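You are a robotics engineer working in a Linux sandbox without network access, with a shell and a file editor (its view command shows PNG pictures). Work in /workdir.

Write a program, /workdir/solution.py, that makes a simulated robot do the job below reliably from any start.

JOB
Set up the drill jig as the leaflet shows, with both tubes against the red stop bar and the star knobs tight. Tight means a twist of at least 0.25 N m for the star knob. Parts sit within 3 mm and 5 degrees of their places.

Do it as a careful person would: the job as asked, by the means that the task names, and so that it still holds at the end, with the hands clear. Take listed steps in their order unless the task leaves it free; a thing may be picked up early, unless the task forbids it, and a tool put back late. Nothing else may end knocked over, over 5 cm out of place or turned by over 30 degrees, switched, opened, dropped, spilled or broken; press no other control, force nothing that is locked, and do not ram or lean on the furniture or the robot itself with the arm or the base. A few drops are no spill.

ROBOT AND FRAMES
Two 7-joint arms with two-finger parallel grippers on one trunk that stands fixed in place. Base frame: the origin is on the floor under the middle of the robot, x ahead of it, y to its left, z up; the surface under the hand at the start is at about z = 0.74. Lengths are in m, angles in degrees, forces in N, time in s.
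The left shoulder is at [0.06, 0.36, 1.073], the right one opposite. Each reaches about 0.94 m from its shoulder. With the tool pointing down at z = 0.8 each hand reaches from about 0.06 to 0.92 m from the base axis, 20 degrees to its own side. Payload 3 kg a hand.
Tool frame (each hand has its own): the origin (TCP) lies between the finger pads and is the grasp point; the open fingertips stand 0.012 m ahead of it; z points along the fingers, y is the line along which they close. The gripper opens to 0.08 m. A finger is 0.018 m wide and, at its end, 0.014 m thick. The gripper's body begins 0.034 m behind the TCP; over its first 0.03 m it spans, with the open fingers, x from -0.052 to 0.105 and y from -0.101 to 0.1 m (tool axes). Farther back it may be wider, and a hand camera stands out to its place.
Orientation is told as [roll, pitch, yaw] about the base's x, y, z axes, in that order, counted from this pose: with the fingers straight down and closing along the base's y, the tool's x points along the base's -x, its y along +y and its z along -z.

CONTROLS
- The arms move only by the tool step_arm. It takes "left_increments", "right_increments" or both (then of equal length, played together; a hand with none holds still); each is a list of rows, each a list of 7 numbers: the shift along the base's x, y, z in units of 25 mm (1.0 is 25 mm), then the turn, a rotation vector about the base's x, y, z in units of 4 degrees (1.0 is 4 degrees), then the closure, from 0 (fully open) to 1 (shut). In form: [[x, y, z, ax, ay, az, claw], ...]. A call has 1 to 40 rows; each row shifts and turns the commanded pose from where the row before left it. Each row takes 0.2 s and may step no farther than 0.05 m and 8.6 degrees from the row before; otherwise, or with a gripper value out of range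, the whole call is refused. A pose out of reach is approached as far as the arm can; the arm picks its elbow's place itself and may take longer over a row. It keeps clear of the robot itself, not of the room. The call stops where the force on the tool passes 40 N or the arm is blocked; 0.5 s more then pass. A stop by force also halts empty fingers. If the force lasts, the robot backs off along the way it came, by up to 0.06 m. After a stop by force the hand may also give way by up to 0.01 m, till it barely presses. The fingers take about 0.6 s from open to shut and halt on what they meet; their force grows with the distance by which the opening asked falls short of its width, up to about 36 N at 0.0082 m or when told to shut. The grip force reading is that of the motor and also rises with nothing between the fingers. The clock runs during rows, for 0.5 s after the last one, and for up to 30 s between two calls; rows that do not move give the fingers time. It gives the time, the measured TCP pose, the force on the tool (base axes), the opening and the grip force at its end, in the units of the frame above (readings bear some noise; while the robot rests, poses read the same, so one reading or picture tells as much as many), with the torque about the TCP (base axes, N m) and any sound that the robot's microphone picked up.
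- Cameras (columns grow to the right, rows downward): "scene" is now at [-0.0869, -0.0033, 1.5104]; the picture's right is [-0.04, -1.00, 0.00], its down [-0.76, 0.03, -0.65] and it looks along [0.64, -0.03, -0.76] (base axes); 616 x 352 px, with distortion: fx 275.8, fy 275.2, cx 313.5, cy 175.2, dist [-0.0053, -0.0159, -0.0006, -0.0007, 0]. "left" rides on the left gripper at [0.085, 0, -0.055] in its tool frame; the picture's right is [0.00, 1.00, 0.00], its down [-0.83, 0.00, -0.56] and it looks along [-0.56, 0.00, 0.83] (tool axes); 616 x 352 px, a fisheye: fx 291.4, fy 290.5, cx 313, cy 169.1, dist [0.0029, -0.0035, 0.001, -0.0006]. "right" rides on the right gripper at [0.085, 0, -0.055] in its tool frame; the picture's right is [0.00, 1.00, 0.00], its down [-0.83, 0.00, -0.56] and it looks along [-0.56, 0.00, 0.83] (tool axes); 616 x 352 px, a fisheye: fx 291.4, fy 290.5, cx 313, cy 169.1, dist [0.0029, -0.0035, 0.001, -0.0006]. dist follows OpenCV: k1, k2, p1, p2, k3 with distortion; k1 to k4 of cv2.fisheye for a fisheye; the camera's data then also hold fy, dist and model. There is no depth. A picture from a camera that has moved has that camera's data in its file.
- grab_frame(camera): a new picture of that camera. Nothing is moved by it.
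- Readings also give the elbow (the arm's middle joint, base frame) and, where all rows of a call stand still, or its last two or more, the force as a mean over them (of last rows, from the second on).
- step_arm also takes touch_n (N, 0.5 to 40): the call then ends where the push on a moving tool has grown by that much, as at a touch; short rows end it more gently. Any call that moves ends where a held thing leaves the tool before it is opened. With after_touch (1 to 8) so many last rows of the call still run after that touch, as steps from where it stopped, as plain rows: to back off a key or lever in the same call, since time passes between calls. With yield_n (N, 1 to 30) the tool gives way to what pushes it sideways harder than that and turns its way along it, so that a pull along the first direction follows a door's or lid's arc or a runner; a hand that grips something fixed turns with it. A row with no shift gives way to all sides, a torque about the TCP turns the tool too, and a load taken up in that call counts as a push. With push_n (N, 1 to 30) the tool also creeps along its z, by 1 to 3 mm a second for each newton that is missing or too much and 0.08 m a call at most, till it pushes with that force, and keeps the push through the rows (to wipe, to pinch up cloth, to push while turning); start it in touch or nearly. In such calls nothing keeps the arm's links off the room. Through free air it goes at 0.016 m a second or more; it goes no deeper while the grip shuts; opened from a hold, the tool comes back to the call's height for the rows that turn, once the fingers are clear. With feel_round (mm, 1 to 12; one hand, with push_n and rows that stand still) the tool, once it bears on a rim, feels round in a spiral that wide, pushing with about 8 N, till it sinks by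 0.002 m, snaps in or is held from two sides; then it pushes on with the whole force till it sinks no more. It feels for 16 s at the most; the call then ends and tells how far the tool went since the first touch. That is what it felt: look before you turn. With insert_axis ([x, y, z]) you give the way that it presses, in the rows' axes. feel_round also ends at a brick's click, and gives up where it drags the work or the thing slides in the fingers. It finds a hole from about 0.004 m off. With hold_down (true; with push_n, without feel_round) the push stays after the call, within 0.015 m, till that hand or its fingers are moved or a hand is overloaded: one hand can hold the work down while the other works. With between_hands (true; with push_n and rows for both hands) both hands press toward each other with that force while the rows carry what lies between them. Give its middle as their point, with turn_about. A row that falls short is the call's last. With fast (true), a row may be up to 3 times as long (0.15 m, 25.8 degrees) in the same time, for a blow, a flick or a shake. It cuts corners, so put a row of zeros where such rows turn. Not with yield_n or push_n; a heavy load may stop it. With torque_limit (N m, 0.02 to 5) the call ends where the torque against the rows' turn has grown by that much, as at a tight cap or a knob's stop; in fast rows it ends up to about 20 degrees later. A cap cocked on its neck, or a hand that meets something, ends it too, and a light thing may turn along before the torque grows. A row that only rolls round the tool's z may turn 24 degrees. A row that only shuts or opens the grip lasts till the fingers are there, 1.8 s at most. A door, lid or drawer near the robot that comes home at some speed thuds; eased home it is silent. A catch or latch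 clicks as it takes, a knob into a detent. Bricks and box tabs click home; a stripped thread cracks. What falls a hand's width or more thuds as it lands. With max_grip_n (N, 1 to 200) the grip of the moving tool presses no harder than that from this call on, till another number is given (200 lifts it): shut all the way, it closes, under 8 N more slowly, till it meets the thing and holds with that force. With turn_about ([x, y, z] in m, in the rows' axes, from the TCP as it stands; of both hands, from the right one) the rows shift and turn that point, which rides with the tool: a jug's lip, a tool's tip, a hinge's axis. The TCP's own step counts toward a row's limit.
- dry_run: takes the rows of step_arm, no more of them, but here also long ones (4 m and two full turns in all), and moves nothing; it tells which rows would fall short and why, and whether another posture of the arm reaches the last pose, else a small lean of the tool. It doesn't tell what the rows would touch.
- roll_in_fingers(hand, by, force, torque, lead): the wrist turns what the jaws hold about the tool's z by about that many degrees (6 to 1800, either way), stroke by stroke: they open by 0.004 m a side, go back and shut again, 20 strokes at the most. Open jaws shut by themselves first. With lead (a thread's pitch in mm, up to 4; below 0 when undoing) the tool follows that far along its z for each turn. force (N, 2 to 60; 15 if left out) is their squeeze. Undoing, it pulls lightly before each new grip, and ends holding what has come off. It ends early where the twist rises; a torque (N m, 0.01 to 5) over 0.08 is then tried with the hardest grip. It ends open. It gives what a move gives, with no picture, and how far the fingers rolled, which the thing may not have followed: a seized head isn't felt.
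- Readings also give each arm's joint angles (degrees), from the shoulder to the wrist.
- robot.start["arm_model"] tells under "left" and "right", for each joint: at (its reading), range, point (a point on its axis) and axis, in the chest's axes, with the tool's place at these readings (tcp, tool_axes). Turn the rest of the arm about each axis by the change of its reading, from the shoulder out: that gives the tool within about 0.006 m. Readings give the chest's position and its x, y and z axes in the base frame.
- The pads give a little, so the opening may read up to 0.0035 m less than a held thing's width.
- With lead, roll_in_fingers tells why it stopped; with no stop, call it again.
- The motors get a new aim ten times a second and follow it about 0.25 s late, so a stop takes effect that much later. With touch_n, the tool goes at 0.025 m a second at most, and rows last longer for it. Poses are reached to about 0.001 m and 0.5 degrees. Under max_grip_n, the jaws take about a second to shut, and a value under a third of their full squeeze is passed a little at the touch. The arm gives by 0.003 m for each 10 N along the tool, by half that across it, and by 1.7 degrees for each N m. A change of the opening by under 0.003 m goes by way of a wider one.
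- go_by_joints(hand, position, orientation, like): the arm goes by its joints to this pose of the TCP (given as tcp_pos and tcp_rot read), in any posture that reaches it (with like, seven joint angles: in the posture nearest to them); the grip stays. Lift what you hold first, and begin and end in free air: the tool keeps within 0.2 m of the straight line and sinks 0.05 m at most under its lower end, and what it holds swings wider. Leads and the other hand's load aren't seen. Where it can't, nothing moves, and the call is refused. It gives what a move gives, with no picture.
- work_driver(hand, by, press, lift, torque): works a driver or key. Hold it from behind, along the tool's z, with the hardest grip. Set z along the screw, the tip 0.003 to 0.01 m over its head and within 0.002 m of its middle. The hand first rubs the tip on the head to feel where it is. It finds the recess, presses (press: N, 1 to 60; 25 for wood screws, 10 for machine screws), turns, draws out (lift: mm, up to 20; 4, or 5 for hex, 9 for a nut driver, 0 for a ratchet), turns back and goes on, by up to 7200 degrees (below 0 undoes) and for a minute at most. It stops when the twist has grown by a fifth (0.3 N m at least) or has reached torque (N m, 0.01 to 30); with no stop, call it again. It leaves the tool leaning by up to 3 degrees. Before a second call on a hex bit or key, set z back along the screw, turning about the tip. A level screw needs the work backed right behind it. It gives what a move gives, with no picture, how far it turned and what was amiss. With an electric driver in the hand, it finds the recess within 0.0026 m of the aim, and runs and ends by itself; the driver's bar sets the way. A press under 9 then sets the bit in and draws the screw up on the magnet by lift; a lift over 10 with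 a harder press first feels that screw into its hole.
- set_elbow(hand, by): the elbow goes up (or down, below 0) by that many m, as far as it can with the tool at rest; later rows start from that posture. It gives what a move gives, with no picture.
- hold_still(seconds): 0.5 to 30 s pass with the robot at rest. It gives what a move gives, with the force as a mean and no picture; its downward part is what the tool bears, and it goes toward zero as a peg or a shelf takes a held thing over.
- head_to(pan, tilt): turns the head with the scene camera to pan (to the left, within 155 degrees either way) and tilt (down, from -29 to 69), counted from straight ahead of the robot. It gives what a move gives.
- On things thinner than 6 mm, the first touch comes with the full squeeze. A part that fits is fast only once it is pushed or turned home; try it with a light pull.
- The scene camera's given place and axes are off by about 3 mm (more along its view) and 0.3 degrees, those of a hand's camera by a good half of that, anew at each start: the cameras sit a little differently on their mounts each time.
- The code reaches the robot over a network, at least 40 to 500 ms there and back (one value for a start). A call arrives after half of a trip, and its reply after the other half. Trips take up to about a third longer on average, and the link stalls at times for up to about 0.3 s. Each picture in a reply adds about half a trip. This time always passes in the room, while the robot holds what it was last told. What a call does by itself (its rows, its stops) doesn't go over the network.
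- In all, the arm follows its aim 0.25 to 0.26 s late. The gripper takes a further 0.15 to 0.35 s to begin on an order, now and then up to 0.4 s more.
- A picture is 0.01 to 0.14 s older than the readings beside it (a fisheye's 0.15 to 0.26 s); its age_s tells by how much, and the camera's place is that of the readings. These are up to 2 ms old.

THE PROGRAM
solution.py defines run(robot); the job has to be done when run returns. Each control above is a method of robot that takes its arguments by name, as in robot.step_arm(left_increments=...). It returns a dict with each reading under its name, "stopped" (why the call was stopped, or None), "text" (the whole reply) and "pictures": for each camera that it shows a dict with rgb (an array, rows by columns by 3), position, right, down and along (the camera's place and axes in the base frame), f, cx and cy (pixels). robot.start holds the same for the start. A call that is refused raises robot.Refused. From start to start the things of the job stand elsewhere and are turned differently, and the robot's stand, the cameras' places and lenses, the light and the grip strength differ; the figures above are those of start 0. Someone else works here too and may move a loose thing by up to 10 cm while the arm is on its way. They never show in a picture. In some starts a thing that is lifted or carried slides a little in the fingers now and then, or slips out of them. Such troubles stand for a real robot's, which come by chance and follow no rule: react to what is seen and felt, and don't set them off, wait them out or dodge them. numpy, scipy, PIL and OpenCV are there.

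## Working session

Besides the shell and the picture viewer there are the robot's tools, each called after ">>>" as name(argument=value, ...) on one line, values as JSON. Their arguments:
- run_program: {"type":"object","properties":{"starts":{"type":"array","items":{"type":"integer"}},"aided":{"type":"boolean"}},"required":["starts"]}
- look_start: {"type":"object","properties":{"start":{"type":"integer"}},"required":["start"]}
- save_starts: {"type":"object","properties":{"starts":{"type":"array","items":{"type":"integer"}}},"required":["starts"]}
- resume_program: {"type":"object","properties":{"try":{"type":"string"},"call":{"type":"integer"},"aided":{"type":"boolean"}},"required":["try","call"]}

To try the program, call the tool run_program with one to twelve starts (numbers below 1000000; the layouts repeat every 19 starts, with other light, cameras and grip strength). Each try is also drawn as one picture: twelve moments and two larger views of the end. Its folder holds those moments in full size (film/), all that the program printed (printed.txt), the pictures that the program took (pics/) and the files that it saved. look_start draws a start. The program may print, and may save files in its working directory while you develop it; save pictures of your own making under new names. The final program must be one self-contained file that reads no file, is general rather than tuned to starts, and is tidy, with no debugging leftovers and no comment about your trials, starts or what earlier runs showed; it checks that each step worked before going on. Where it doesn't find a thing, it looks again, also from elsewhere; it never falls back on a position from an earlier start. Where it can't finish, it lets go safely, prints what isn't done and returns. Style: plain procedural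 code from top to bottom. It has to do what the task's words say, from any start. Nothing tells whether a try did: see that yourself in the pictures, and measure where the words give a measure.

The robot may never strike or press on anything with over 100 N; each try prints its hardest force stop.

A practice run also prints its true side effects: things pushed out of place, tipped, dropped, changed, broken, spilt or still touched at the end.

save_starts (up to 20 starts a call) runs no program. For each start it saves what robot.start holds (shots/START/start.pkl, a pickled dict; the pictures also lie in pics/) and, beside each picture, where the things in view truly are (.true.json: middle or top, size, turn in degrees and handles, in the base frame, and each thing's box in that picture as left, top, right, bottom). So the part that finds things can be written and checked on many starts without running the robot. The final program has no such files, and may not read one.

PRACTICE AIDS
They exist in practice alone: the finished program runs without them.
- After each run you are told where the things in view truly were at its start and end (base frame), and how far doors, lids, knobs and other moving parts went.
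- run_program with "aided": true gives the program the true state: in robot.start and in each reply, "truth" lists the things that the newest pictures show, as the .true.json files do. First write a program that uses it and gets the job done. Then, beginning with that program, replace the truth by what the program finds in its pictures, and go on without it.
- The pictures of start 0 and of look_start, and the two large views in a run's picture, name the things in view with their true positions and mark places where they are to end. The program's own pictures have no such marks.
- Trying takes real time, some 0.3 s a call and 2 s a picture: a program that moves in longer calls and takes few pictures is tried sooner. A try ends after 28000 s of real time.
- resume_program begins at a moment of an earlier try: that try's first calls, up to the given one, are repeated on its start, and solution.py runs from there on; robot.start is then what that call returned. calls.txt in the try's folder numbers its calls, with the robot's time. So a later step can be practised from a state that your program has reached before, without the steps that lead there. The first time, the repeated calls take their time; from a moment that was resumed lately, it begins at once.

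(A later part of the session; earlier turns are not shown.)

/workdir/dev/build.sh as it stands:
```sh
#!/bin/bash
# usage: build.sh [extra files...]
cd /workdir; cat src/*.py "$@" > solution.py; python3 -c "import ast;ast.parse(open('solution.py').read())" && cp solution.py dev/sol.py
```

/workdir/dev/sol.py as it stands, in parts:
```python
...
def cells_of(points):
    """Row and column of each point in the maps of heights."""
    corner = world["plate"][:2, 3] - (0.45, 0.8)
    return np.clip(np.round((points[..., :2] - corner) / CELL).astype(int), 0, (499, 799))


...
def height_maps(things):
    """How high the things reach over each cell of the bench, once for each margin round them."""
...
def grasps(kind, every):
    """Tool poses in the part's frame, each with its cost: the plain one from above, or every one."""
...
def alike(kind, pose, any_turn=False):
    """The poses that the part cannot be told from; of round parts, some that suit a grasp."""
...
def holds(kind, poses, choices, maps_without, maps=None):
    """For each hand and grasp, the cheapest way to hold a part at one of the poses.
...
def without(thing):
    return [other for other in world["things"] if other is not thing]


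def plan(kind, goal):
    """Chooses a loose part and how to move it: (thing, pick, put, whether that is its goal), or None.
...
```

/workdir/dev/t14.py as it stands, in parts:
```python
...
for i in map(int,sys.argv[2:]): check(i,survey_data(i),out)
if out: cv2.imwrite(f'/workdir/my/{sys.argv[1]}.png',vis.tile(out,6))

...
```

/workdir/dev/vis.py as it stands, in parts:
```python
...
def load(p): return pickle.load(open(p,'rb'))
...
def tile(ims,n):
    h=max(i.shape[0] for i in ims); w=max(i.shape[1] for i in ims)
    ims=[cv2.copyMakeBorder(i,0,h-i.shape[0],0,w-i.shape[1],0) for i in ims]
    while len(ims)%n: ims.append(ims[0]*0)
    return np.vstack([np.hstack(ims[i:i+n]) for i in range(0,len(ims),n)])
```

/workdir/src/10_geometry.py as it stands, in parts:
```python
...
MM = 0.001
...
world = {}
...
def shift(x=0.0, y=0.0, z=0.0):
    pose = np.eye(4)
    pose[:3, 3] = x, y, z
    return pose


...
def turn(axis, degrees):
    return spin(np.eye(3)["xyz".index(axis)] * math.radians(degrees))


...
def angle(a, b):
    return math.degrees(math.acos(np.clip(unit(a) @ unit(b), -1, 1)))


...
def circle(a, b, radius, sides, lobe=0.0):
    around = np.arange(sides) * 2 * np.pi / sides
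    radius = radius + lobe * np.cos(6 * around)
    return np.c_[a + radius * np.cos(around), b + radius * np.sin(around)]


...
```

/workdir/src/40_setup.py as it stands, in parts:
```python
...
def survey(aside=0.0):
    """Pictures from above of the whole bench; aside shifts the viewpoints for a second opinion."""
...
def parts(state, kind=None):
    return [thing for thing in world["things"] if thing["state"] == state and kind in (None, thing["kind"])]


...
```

View /workdir/start0/pics/000_scene.png

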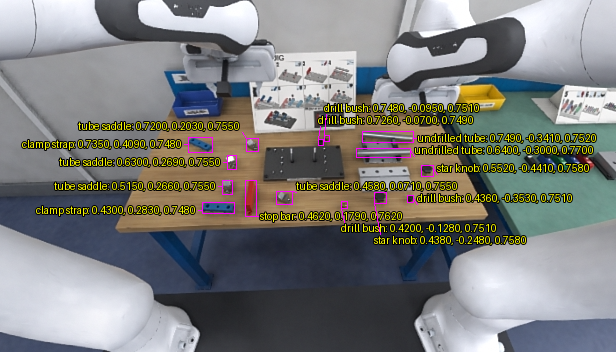

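```bash
cd /workdir && ls runs/009_start3 runs/009_start3/* | head -60; cat runs/009_start3/printed.txt | head -80; cat dev/xlib.py; cat shots/0/pics/000_scene.true.json | head -c 3000
```

```text
runs/009_start3/after.pkl
runs/009_start3/after.png
runs/009_start3/calls.txt
runs/009_start3/film.png
runs/009_start3/printed.txt
runs/009_start3/solution.py

runs/009_start3:
after.pkl
after.png
calls.txt
film
film.png
pics
printed.txt
solution.py

runs/009_start3/film:
00_0s.png
01_6s.png
02_11s.png
03_17s.png
04_23s.png
05_29s.png
06_43s.png
07_64s.png
08_70s.png
09_76s.png
10_97s.png
11_99s.png

runs/009_start3/pics:
000_left.json
000_left.png
000_right.json
000_right.png
000_scene.json
000_scene.png
061_left.json
061_left.png
settle [2.1, 1.0, 0.3]
at [-0.2 -0.2 -0.7] [-0.4, 0.0, -89.5] F [0.5, 0.1, 0.2] T [-0.01, -0.02, -0.01] op 0.0441 0.1 {}
grip [-0.3 -0.2 -0.6] [-0.3, 0.0, -89.5] F [-0.11, -0.13, 0.28] T [0.02, -0.02, -0.03] op 0.0238 30.4 {}
settle [0.2]
over [1.3, 0] [ 1.1  0.1 11.8] [0.0, 0.0, -0.1] F [-0.5, 0.4, -1.4] T [0.01, -0.01, 0.0] op 0.0238 30.1 {}
STOP step_arm stopped in row 3 (left hand): the force on the tool changed by as much as was asked; the commanded pose now lies on the row's line, as far along as the tool got
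down [0.7 0.  9.1] [0.0, 0.1, -0.1] F [-1.8, 0.6, -1.7] T [0.0, 0.08, 0.01] op 0.0238 30.7 {}
push 2.4 s [ 0.7  0.2 -0.6] [0.0, -0.1, -0.2] F [-6.98, -0.92, 9.28] T [0.0, 0.13, 0.15] op 0.0238 30.2 {}
up [ 1.   0.4 12.7] [0.0, 0.1, -0.1] F [-0.3, 1.1, -1.2] T [-0.01, 0.01, -0.01] op 0.0238 30.4 {}
settle [0.8, 0.4]
over [0, 1.3] [-0.3  1.1 12.6] [0.1, -0.4, -0.1] F [-0.6, -0.2, -1.8] T [0.01, 0.0, 0.01] op 0.0238 30.4 {}
STOP step_arm stopped in row 3 (left hand): the force on the tool changed by as much as was asked; the commanded pose now lies on the row's line, as far along as the tool got
down [ 0.   0.9 10. ] [0.0, -0.4, -0.1] F [0.2, -1.1, 0.3] T [0.01, 0.04, 0.04] op 0.0238 30.1 {}
push 2.4 s [ 0.2  0.4 -0.7] [0.0, -0.4, -0.2] F [0.84, -2.84, 8.42] T [0.04, 0.19, 0.05] op 0.0238 30.1 {}
up [-0.7  2.1 11.3] [0.0, -0.4, -0.1] F [0.4, -0.6, -1.8] T [-0.01, -0.04, 0.01] op 0.0238 30.3 {}
settle [0.2]
over [-1.8, 0] [-1.8 -0.2 13.1] [0.0, 0.1, -0.1] F [-0.3, 0.1, -1.3] T [0.02, 0.01, -0.02] op 0.0238 29.9 {}
STOP step_arm stopped in row 3 (left hand): the force on the tool changed by as much as was asked; the commanded pose now lies on the row's line, as far along as the tool got
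down [-1.5  0.  10.7] [0.0, 0.1, -0.1] F [1.3, 0.7, 0.2] T [0.03, -0.05, -0.01] op 0.0238 30.5 {}
push 2.4 s [ 0.4 -0.2 -0.5] [0.0, -0.2, 0.0] F [3.26, 2.71, 7.26] T [0.03, 0.15, 0.09] op 0.0238 30.2 {}
up [-2.4 -1.1 12.6] [0.0, -0.1, 0.0] F [-0.1, -0.2, -0.8] T [-0.01, 0.02, -0.01] op 0.0238 30.6 {}
settle [0.5, 0.4, 0.4, 0.7]
over [0, -2] [ 0.2 -1.6 12.4] [0.0, -0.1, 0.0] F [-0.1, 0.3, -1.8] T [-0.02, -0.01, 0.01] op 0.0238 30.0 {}
STOP step_arm stopped in row 3 (left hand): the force on the tool changed by as much as was asked; the commanded pose now lies on the row's line, as far along as the tool got
down [-0.2 -1.2  9.9] [0.0, -0.1, -0.1] F [-0.2, 0.6, -0.1] T [-0.03, -0.01, -0.01] op 0.0238 29.8 {}
STOP step_arm stopped in row 2 (left hand): it sank and bears again, or is held from two sides; the commanded pose is now the measured one
push 2.9 s [ 0.6 -0.4 -0.9] [-0.1, 0.0, 0.0] F [-0.27, 2.25, 5.05] T [0.03, -0.03, -0.02] op 0.0238 30.0 {'the left tool went since the first touch': [0.0, 0.0005, -0.0102]}
up [ 0.8 -0.4 18.1] [-0.1, 0.0, 0.0] F [0.0, 0.6, -1.0] T [0.0, 0.01, 0.0] op 0.0238 30.3 {}
settle [0.3]
over [2, 1] [ 2.   0.7 13. ] [-0.1, 0.0, 0.0] F [0.2, 0.4, -1.4] T [-0.01, 0.0, 0.07] op 0.0238 30.6 {}
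STOP step_arm stopped in row 3 (left hand): the force on the tool changed by as much as was asked; the commanded pose now lies on the row's line, as far along as the tool got
down [1.3 0.6 9.6] [-0.1, 0.0, 0.0] F [-0.9, -0.4, -1.4] T [-0.02, 0.02, 0.01] op 0.0238 29.9 {}
push 18.4 s [ 0.6  0.1 -0.9] [0.0, -0.1, 0.8] F [0.15, -0.14, 5.77] T [0.04, 0.09, -0.2] op 0.0238 30.6 {'the left tool went since the first touch': [-0.0002, -0.0001, -0.0001]}
up [ 1.3  2.9 13.5] [0.0, -0.1, 1.3] F [-0.3, 0.1, -0.7] T [0.03, -0.01, 0.0] op 0.0238 29.9 {}
settle [0.5, 0.6, 0.4, 0.5]
over [-2.5, 1.5] [-2.   0.7 12.4] [0.0, 0.0, 0.0] F [-0.5, 0.3, -1.3] T [0.02, 0.03, 0.02] op 0.0238 30.0 {}
STOP step_arm stopped in row 2 (left hand): the force on the tool changed by as much as was asked; the commanded pose now lies on the row's line, as far along as the tool got
down [-2.1  0.2 10.7] [0.0, -0.1, 0.0] F [0.7, -0.5, -0.9] T [0.01, 0.01, 0.01] op 0.0238 30.1 {}
STOP step_arm stopped in row 2 (left hand): it sank and bears again, or is held from two sides; the commanded pose is now the measured one
push 3.8 s [ 0.8  0.3 -0.9] [0.2, -0.1, 0.0] F [1.13, 0.31, 5.45] T [-0.03, 0.0, 0.03] op 0.0238 29.8 {'the left tool went since the first touch': [0.0017, 0.0002, -0.0107]}
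up [ 0.3 -0.3 17.5] [0.2, 0.0, 0.0] F [0.2, -0.3, -1.8] T [0.01, -0.01, 0.03] op 0.0238 30.2 {}
settle [1.1, 0.4, 0.3]
over [1, -1] [ 0.7 -1.1 12.3] [0.2, -0.1, 0.0] F [-0.3, 0.1, -1.0] T [0.03, 0.01, -0.02] op 0.0238 29.8 {}
STOP step_arm stopped in row 3 (left hand): the force on the tool changed by as much as was asked; the commanded pose now lies on the row's line, as far along as the tool got
down [ 0.8 -0.3  9. ] [0.2, 0.0, 0.0] F [0.2, 0.6, -0.9] T [0.0, 0.0, -0.02] op 0.0238 29.9 {}
push 18.0 s [ 0.7 -0.2 -1. ] [0.5, -0.1, 0.7] F [0.6, 0.93, 6.28] T [0.04, -0.12, -0.22] op 0.0238 29.9 {'the left tool went since the first touch': [-0.0001, -0.0002, -0.0001]}
up [ 1.  -5.3 15.6] [0.5, -0.1, 0.7] F [0.7, 0.4, -1.1] T [0.02, 0.03, -0.01] op 0.0238 30.0 {}
import numpy as np, cv2, pickle, math
from scipy.spatial.transform import Rotation as Rot
R0=np.diag([-1.,1.,-1.])
S={}
def rot_of(rpy): return Rot.from_euler('xyz',rpy,degrees=True).as_matrix()@R0
def Rz(a): return Rot.from_euler('z',a,degrees=True).as_matrix()
def Ry(a): return Rot.from_euler('y',a,degrees=True).as_matrix()
def Rx(a): return Rot.from_euler('x',a,degrees=True).as_matrix()
def init(robot):
    S['robot']=robot; S['r']=robot.start; S['claw']={'left':0,'right':0}; S['n']=0
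def pose(h): return np.array(S['r'][h+'_tcp_pos']),rot_of(S['r'][h+'_tcp_rot'])
def call(name,**k):
    r=getattr(S['robot'],name)(**k)
    if 'left_tcp_pos' in r: S['r']=r
    if r.get('stopped'): print('STOP',name,r['stopped'])
    return r
def move(h,p,R=None,claw=None,step=0.04,ang=8,hold=0,**k):
    p0,Ra=pose(h)
    if R is None: R=Ra
    if claw is not None: S['claw'][h]=claw
    d=np.array(p)-p0; w=Rot.from_matrix(R@Ra.T).as_rotvec(degrees=True)
    n=max(1,math.ceil(np.linalg.norm(d)/step),math.ceil(np.linalg.norm(w)/ang))
    rows=[[*(d/n/0.025),*(w/n/4),S['claw'][h]]]*n+[[0]*6+[S['claw'][h]]]*hold
    rows=[[float(v) for v in r] for r in rows]
    while rows:
        r=call('step_arm',**{h+'_increments':rows[:40]},**k); rows=rows[40:]
        if r['stopped']: break
    return r
def snap(h,name):
    r=call('grab_frame',camera=h)
    pic=r['pictures'][h]
    pickle.dump(dict(pic=pic,read={k:v for k,v in S['r'].items() if k!='pictures'},truth=r.get('truth')),open(name+'.pkl','wb'))
    cv2.imwrite(name+'.png',pic['rgb'][:,:,::-1])
    return pic
CAMP=np.array([0.085,0,-0.055])
def cam_to(h,c,R):
    return move(h,np.array(c)-R@CAMP,R)
def settle(h,p,R,tol=0.0004,n=6):
    out=[]
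    for i in range(n):
        e=np.array(p)-pose(h)[0]; out.append(round(float(np.linalg.norm(e[:2]))*1000,1))
        if np.linalg.norm(e[:2])<tol and abs(e[2])<0.001: break
        p0,Ra=pose(h); w=Rot.from_matrix(R@Ra.T).as_rotvec(degrees=True)
        call('step_arm',**{h+'_increments':[[float(v) for v in [*(0.7*e/0.025),*(0.7*w/4),S['claw'][h]]]]})
    print('settle',out)
def rel(h,d,n=1,hold=0,claw=None,**k):
    if claw is not None: S['claw'][h]=claw
    return call('step_arm',**{h+'_increments':[[float(v)/25/n for v in d]+[0,0,0,S['claw'][h]]]*n+[[0]*6+[S['claw'][h]]]*hold},**k)
def show(h,tag,ref=0):
    r=S['r']; print(tag,np.round((pose(h)[0]-ref)*1000,1),r[h+'_tcp_rot'],'F',r.get(h+'_mean force',r[h+'_wrist_force']),'T',r[h+'_ft_torque'],'op',r[h+'_opening'],r[h+'_finger_force'],{k:v for k,v in r.items() if not k.startswith(('left','right','chest','head','pictures','text','truth','stopped')) and k!='t'})
{"time_s": 0.0, "things": [{"name": "tube saddle", "centre": [0.458, 0.071, 0.755], "size": [0.024, 0.055, 0.03], "yaw": -23.0, "tilt": 0, "foot_top_z": [0.74, 0.77], "box": [276, 191, 292, 204]}, {"name": "tube saddle", "centre": [0.72, 0.203, 0.755], "size": [0.024, 0.055, 0.03], "yaw": -38.0, "tilt": 0, "foot_top_z": [0.74, 0.77], "box": [246, 138, 258, 151]}, {"name": "tube saddle", "centre": [0.515, 0.266, 0.755], "size": [0.024, 0.055, 0.03], "yaw": -85.0, "tilt": 0, "foot_top_z": [0.74, 0.77], "box": [222, 180, 232, 194]}, {"name": "tube saddle", "centre": [0.63, 0.269, 0.755], "size": [0.024, 0.055, 0.03], "yaw": -63.0, "tilt": 0, "foot_top_z": [0.74, 0.77], "box": [227, 155, 236, 169]}, {"name": "stop bar", "centre": [0.462, 0.179, 0.762], "size": [0.016, 0.125, 0.045], "yaw": -91.0, "tilt": 0, "foot_top_z": [0.74, 0.785], "box": [245, 180, 256, 216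]}, {"name": "undrilled tube", "centre": [0.64, -0.3, 0.77], "size": [0.2, 0.025, 0.025], "yaw": -90.0, "tilt": 0, "foot_top_z": [0.757, 0.782], "box": [356, 148, 410, 157]}, {"name": "undrilled tube", "centre": [0.749, -0.341, 0.752], "size": [0.2, 0.025, 0.025], "yaw": 80.0, "tilt": 0, "foot_top_z": [0.74, 0.765], "box": [362, 131, 413, 142]}, {"name": "clamp strap", "centre": [0.43, 0.283, 0.748], "size": [0.026, 0.098, 0.016], "yaw": 174.0, "tilt": 0, "foot_top_z": [0.74, 0.756], "box": [202, 202, 234, 213]}, {"name": "drill bush", "centre": [0.436, -0.353, 0.751], "size": [0.019, 0.019, 0.023], "yaw": -126.0, "tilt": 0, "foot_top_z": [0.74, 0.763], "box": [407, 195, 413, 202]}, {"name": "drill bush", "centre": [0.726, -0.07, 0.749], "size": [0.019, 0.019, 0.023], "yaw": -92.0, "tilt": 90, "foot_top_z": [0.736, 0.761], "box": [318, 139, 323, 145]}, {"name": "clamp strap", "centre": [0.735, 0.409, 0.748], "size": [0.026, 0.098, 0.016], "yaw": -31.0, "tilt": 0, "foot_top_z": [0.74, 0.756], "box": [188, 137, 212, 152]}, {"name": "drill bush", "centre": [0.748, -0.095, 0.751], "size": [0.019, 0.019, 0.023], "yaw": 76.0, "tilt": 0, "foot_top_z": [0.74, 0.763], "box": [324, 135, 329, 141]}, {"name": "drill bush", "centre": [0.42, -0.128, 0.751], "size": [0.019, 0.019, 0.023], "yaw": -4.0, "tilt": 0, "foot_top_z": [0.74, 0.763], "box": [341, 201, 347, 208]}, {"name": "star knob", "centre": [0.438, -0.248, 0.758], "size": [0.037, 0.037, 0.037], "yaw": 121.0, "tilt": 0, "foot_top_z": [0.74, 0.777], "box": [374, 192, 386, 203]}, {"name": "star knob", "centre": [0.552, -0.441, 0.758], "size": [0.037, 0.037, 0.037], "yaw": -125.0, "tilt": 0, "foot_top_z": [0.74, 0.777], "box": [421, 165, 433, 176]}]}
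```

```bash
cd /workdir && ls /tmp/things*.pkl | wc -l && dev/build.sh && cat > dev/t17.py <<'EOF'
from data import *
import time,sys
def seat(x,y,z,yaw): return world["plate"]@shift(x*MM,y*MM,z*MM)@turn("z",yaw)
STEPS=[("saddle",34,80,0,90),("saddle",34,-80,0,90),("saddle",-34,80,0,90),("saddle",-34,-80,0,90),("stop bar",0,108.5,0,90),
("tube",34,0,34.2,0),("tube",-34,0,34.2,0),("strap",0,42,42.7,90),("strap",0,-42,42.7,90),("black bush",34,42,47.2,0),("black bush",-34,42,47.2,0),
("brass bush",34,-42,47.2,0),("brass bush",-34,-42,47.2,0),("star knob",0,42,58.7,0),("star knob",0,-42,58.7,0)]
for i in map(int,sys.argv[1:]):
    f=sorted(glob.glob(f'/workdir/runs/01[012]_start{i}/survey.pkl'))[-1]
    world.clear(); world.update(pickle.load(open(f,'rb'))['world'])
    world['things']=pickle.load(open(f'/tmp/things{i}.pkl','rb')); world['failures']=[]
    line=f'{i}:'
    for kind,*s in STEPS:
        for _ in range(4):
            t=time.time(); r=plan(kind,seat(*s))
            if r is None: line+=f' {kind}:NONE'; break
            thing,pick,put,final=r
            line+=f" {kind[:3]}{pick['hand'][0].upper()}{world['debug']:.1f}"+(f"/t{angle(pick['tool'][:3,2],(0,0,-1)):.0f},{angle(put['tool'][:3,2],(0,0,-1)):.0f}" if min(-pick['tool'][2,2],-put['tool'][2,2])<0.99 else '')+('' if final else '>')+(f'[{time.time()-t:.0f}s]' if time.time()-t>1.5 else '')
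            thing['pose']=put['part']
            if final: thing['state']='fitted'; break
    print(line,flush=True)
EOF
cd dev; export OMP_NUM_THREADS=1; (timeout 550 python3 t17.py 0 1 2 3 4 5 6 7 8 9 > /tmp/a.txt 2>&1 & timeout 550 python3 t17.py 10 11 12 13 14 15 16 17 18 > /tmp/b.txt 2>&1; wait); cat /tmp/a.txt /tmp/b.txt
```

```text
19
0: sadL0.0 sadL0.0 sadL0.0 sadL0.0 stoL0.0 tubR0.0 tubR1.1 strL0.0 strL0.4 blaR0.5 black bush:NONE braR0.0 braR0.0 staR0.0 staR0.2
1: sadL0.0 sadL1.0 sadL0.0 sadL0.0 stoL0.0 tubR0.7/t0,15 tubR0.0 strL0.0 strL0.0 blaL0.0 blaR3.8/t15,15 braL2.6 braL3.0/t15,15 staR1.3 staR0.0
2: saddle:NONE sadR1.8 sadL0.0 sadR0.0 stoL0.0 tubR0.9/t0,15 tubR0.6/t15,0 strL0.0 strL3.0/t15,15 blaL3.0/t15,15[4s] blaR0.3 braR3.0/t15,15[4s] braR5.9/t45,45[2s] staL0.0 staR0.0
3: sadL0.1 sadL0.2 sadL1.8 sadR5.1 stoL0.0 tubR0.3 tubR0.0 strL0.0 strL2.6 blaL0.0 blaL0.0 braR0.3 braR0.0 staL3.1 staL5.2
4: sadL0.1 sadL0.0 sadR0.0 saddle:NONE stoL0.0 tubR0.0 tubR0.0 strL0.0 strL0.1 blaR0.1 blaR0.0 braR6.5/t30,60 brass bush:NONE staR0.0 staR0.0
5: sadL0.3 sadL0.0 sadL0.0 sadL0.0 stoL0.3 tubR0.0 tubR2.3 strL0.4 strL0.0 blaL0.0 blaL0.3 braL0.0 braR0.0 staR0.8 staR0.0
6: sadL0.0 sadL0.0 sadL0.0 sadL0.0 stoL0.0 tubL1.7/t15,0 tubR1.0 strL0.0 strL0.0 blaL1.0 blaR15.0/t15,15>[3s] blaR8.9/t15,75 braL0.0 braL3.0/t15,15 staL0.8 staL0.0
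7: sadL0.3 sadL0.0 sadL0.3 sadL0.0 stoL0.0 tubR0.0 tubR0.0 strL0.0 strL0.0 blaR0.6 blaR0.0 braR0.0 braR0.0 staR0.1 staR0.0
8: sadL1.2 sadR0.8 sadL2.9 sadR3.0 stoL0.1 tubR0.0 tube:NONE strL1.3 strap:NONE blaR0.0 blaR0.0 braR0.0 braR0.0 staL0.2 staL2.4
9: sadL0.0 sadL0.0 sadL0.0 sadL0.0 stoL0.0 tubR0.4/t0,15 tubR1.1 strL0.0 strL0.0 blaL0.0 blaR0.8 braR0.0 braR0.0 staR1.4 staR0.0
10: sadR0.0 sadL0.0 sadL0.0 sadL0.0 stoL0.0 tubR0.3 tubR0.0 strL0.0 strL5.7/t30,30 blaR0.0 blaR2.5 braR0.0 braR0.1 staR0.8 staR1.5
11: sadL0.0 sadL0.0 sadL0.0 sadL1.0 stoL0.0 tubR0.0 tubR4.1 strL0.1 strL0.0 blaR0.0 blaL0.0 braR0.0 braR0.0 staR0.2 staR0.0
12: sadL0.8 sadL0.0 sadL0.0 sadL0.0 stoL0.0 tubR0.3 tubR0.0 strap:NONE strap:NONE blaR0.0 blaR5.5/t45,45 braL0.0 brass bush:NONE staR0.1 staR0.0
13: sadL0.0 sadL0.0 saddle:NONE saddle:NONE stoL0.0 tubR0.3 tubR0.0 strL0.0 strL5.9/t45,45 blaL0.0 black bush:NONE braL0.0 braR0.0 staR0.8 staR0.0
14: sadL0.0 sadL0.0 sadL0.0 sadL0.0 stoL1.0 tubR0.0 tubR0.0 strL0.0 strL0.0 blaL0.0 blaL2.4 braL0.0 braL6.7/t15,75 staR0.9 staL0.0
15: sadL0.6 sadL0.0 saddle:NONE saddle:NONE stoL0.0 tubR0.0 tubR0.0 strL0.0 strL0.0 blaR0.0 blaL0.0 braR0.4 braL6.4/t45,45 staR0.0 staR0.0
16: sadR0.0 sadL0.0 sadR0.0 sadL0.0 stoL0.0 tubR0.0 tubR0.0 strL0.0 strap:NONE blaR0.0 blaR0.0 braR0.8 braR1.0 staR0.0 staR0.0
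17: sadL0.0 sadL0.3 sadL0.0 sadL1.0 stop bar:NONE tubR1.2 tubR0.2/t8,0 strL0.2 strL0.0 blaL0.0 blaR0.0 braR0.0 braR2.3 staR0.0 staR0.0
18: sadL0.0 sadL0.0 sadL0.0 sadL0.3 stoL0.0 tubR0.3 tubR0.0 strL0.0 strL0.0 blaR0.3 blaR1.0 braR0.0 braR0.3 staR0.0 staR0.0
```

```bash
cd /workdir && cat > dev/t18.py <<'EOF'
from data import *
import time,sys
exec(open('t17.py').read().split("for i in map")[0])
ims=[]
for i in map(int,sys.argv[2:]):
    f=sorted(glob.glob(f'/workdir/runs/01[012]_start{i}/survey.pkl'))[-1]
    world.clear(); world.update(pickle.load(open(f,'rb'))['world'])
    world['things']=pickle.load(open(f'/tmp/things{i}.pkl','rb')); world['failures']=[]
    m0=height_maps(world['things'])[0]
    marks=[]
    for kind,*s in STEPS:
        for _ in range(4):
            r=plan(kind,seat(*s))
            if r is None:
                for th in parts('loose',kind):
                    maps=height_maps(without(th)); ch=grasps(kind,True)
                    picks=holds(kind,alike(kind,th['pose']),ch,maps,world['maps']); puts=holds(kind,alike(kind,seat(*s)),ch,maps)
                    print(i,kind,s,np.round(th['pose'][:3,3],3),'z-axis',np.round(th['pose'][:3,2],1),'picks',len(picks),sorted({k[0] for k in picks}),'puts',len(puts),sorted({k[0] for k in puts}))
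                    marks.append(th['pose'][:3,3])
                break
            thing,pick,put,final=r
            thing['pose']=put['part']
            if final: thing['state']='fitted'; break
    im=cv2.applyColorMap(np.clip((m0-world['table'])*3000,0,255).astype(np.uint8),cv2.COLORMAP_TURBO)
    for p in marks:
        r,c=cells_of(p); cv2.circle(im,(int(c),int(r)),22,(255,255,255),1)
    im=np.ascontiguousarray(im[80:380,90:710][::-1,::-1]); cv2.putText(im,str(i),(5,20),0,0.7,(255,255,255)); ims.append(im)
cv2.imwrite(f'/workdir/my/{sys.argv[1]}.png',vis.tile(ims,2))
EOF
cd dev; export OMP_NUM_THREADS=1; (timeout 550 python3 t18.py a 0 2 4 8 > /tmp/a.txt 2>&1 & timeout 550 python3 t18.py b 12 13 15 16 17 > /tmp/b.txt 2>&1; wait); cat /tmp/a.txt /tmp/b.txt
```

```text
0 black bush [-34, 42, 47.2, 0] [ 0.714 -0.069  0.748] z-axis [ 1. -0.  0.] picks 0 [] puts 72 ['left', 'right']
2 saddle [34, 80, 0, 90] [0.639 0.263 0.738] z-axis [-0. -0.  1.] picks 12 ['left'] puts 0 []
2 saddle [34, 80, 0, 90] [0.62  0.048 0.738] z-axis [-0.  0.  1.] picks 20 ['left', 'right'] puts 0 []
2 saddle [34, 80, 0, 90] [ 0.557 -0.064  0.738] z-axis [0. 0. 1.] picks 24 ['left', 'right'] puts 0 []
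2 saddle [34, 80, 0, 90] [0.719 0.466 0.738] z-axis [ 0. -0.  1.] picks 12 ['left'] puts 0 []
4 saddle [-34, -80, 0, 90] [0.714 0.018 0.738] z-axis [ 0. -0.  1.] picks 0 [] puts 26 ['left', 'right']
4 brass bush [-34, -42, 47.2, 0] [ 0.595 -0.22   0.747] z-axis [1.  0.1 0. ] picks 0 [] puts 72 ['left', 'right']
8 strap [0, -42, 42.7, 90] [0.615 0.12  0.739] z-axis [-0.  0.  1.] picks 0 [] puts 28 ['left', 'right']
12 strap [0, 42, 42.7, 90] [0.778 0.321 0.738] z-axis [-0.  0.  1.] picks 0 [] puts 36 ['left', 'right']
12 strap [0, 42, 42.7, 90] [0.703 0.054 0.738] z-axis [-0.  0.  1.] picks 0 [] puts 36 ['left', 'right']
12 strap [0, -42, 42.7, 90] [0.778 0.321 0.738] z-axis [-0.  0.  1.] picks 0 [] puts 36 ['left', 'right']
12 strap [0, -42, 42.7, 90] [0.703 0.054 0.738] z-axis [-0.  0.  1.] picks 0 [] puts 36 ['left', 'right']
12 brass bush [-34, -42, 47.2, 0] [ 0.471 -0.16   0.761] z-axis [ 0. -0. -1.] picks 0 [] puts 186 ['left', 'right']
13 saddle [-34, 80, 0, 90] [0.73  0.129 0.739] z-axis [-0. -0.  1.] picks 0 [] puts 24 ['left', 'right']
13 saddle [-34, 80, 0, 90] [0.84  0.398 0.739] z-axis [-0.  0.  1.] picks 0 [] puts 24 ['left', 'right']
13 saddle [-34, -80, 0, 90] [0.73  0.129 0.739] z-axis [-0. -0.  1.] picks 0 [] puts 28 ['left', 'right']
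13 saddle [-34, -80, 0, 90] [0.84  0.398 0.739] z-axis [-0.  0.  1.] picks 0 [] puts 28 ['left', 'right']
13 black bush [-34, 42, 47.2, 0] [ 0.51  -0.352  0.762] z-axis [ 0.  0. -1.] picks 0 [] puts 72 ['left', 'right']
15 saddle [-34, 80, 0, 90] [0.756 0.191 0.739] z-axis [ 0. -0.  1.] picks 0 [] puts 23 ['left', 'right']
15 saddle [-34, 80, 0, 90] [0.526 0.218 0.739] z-axis [0. 0. 1.] picks 0 [] puts 24 ['left', 'right']
15 saddle [-34, -80, 0, 90] [0.756 0.191 0.739] z-axis [ 0. -0.  1.] picks 0 [] puts 28 ['left', 'right']
15 saddle [-34, -80, 0, 90] [0.526 0.218 0.739] z-axis [0. 0. 1.] picks 0 [] puts 28 ['left', 'right']
16 strap [0, -42, 42.7, 90] [0.821 0.299 0.739] z-axis [0. 0. 1.] picks 0 [] puts 28 ['left', 'right']
17 stop bar [0, 108.5, 0, 90] [0.85  0.068 0.739] z-axis [-0. -0.  1.] picks 0 [] puts 41 ['left', 'right']
```

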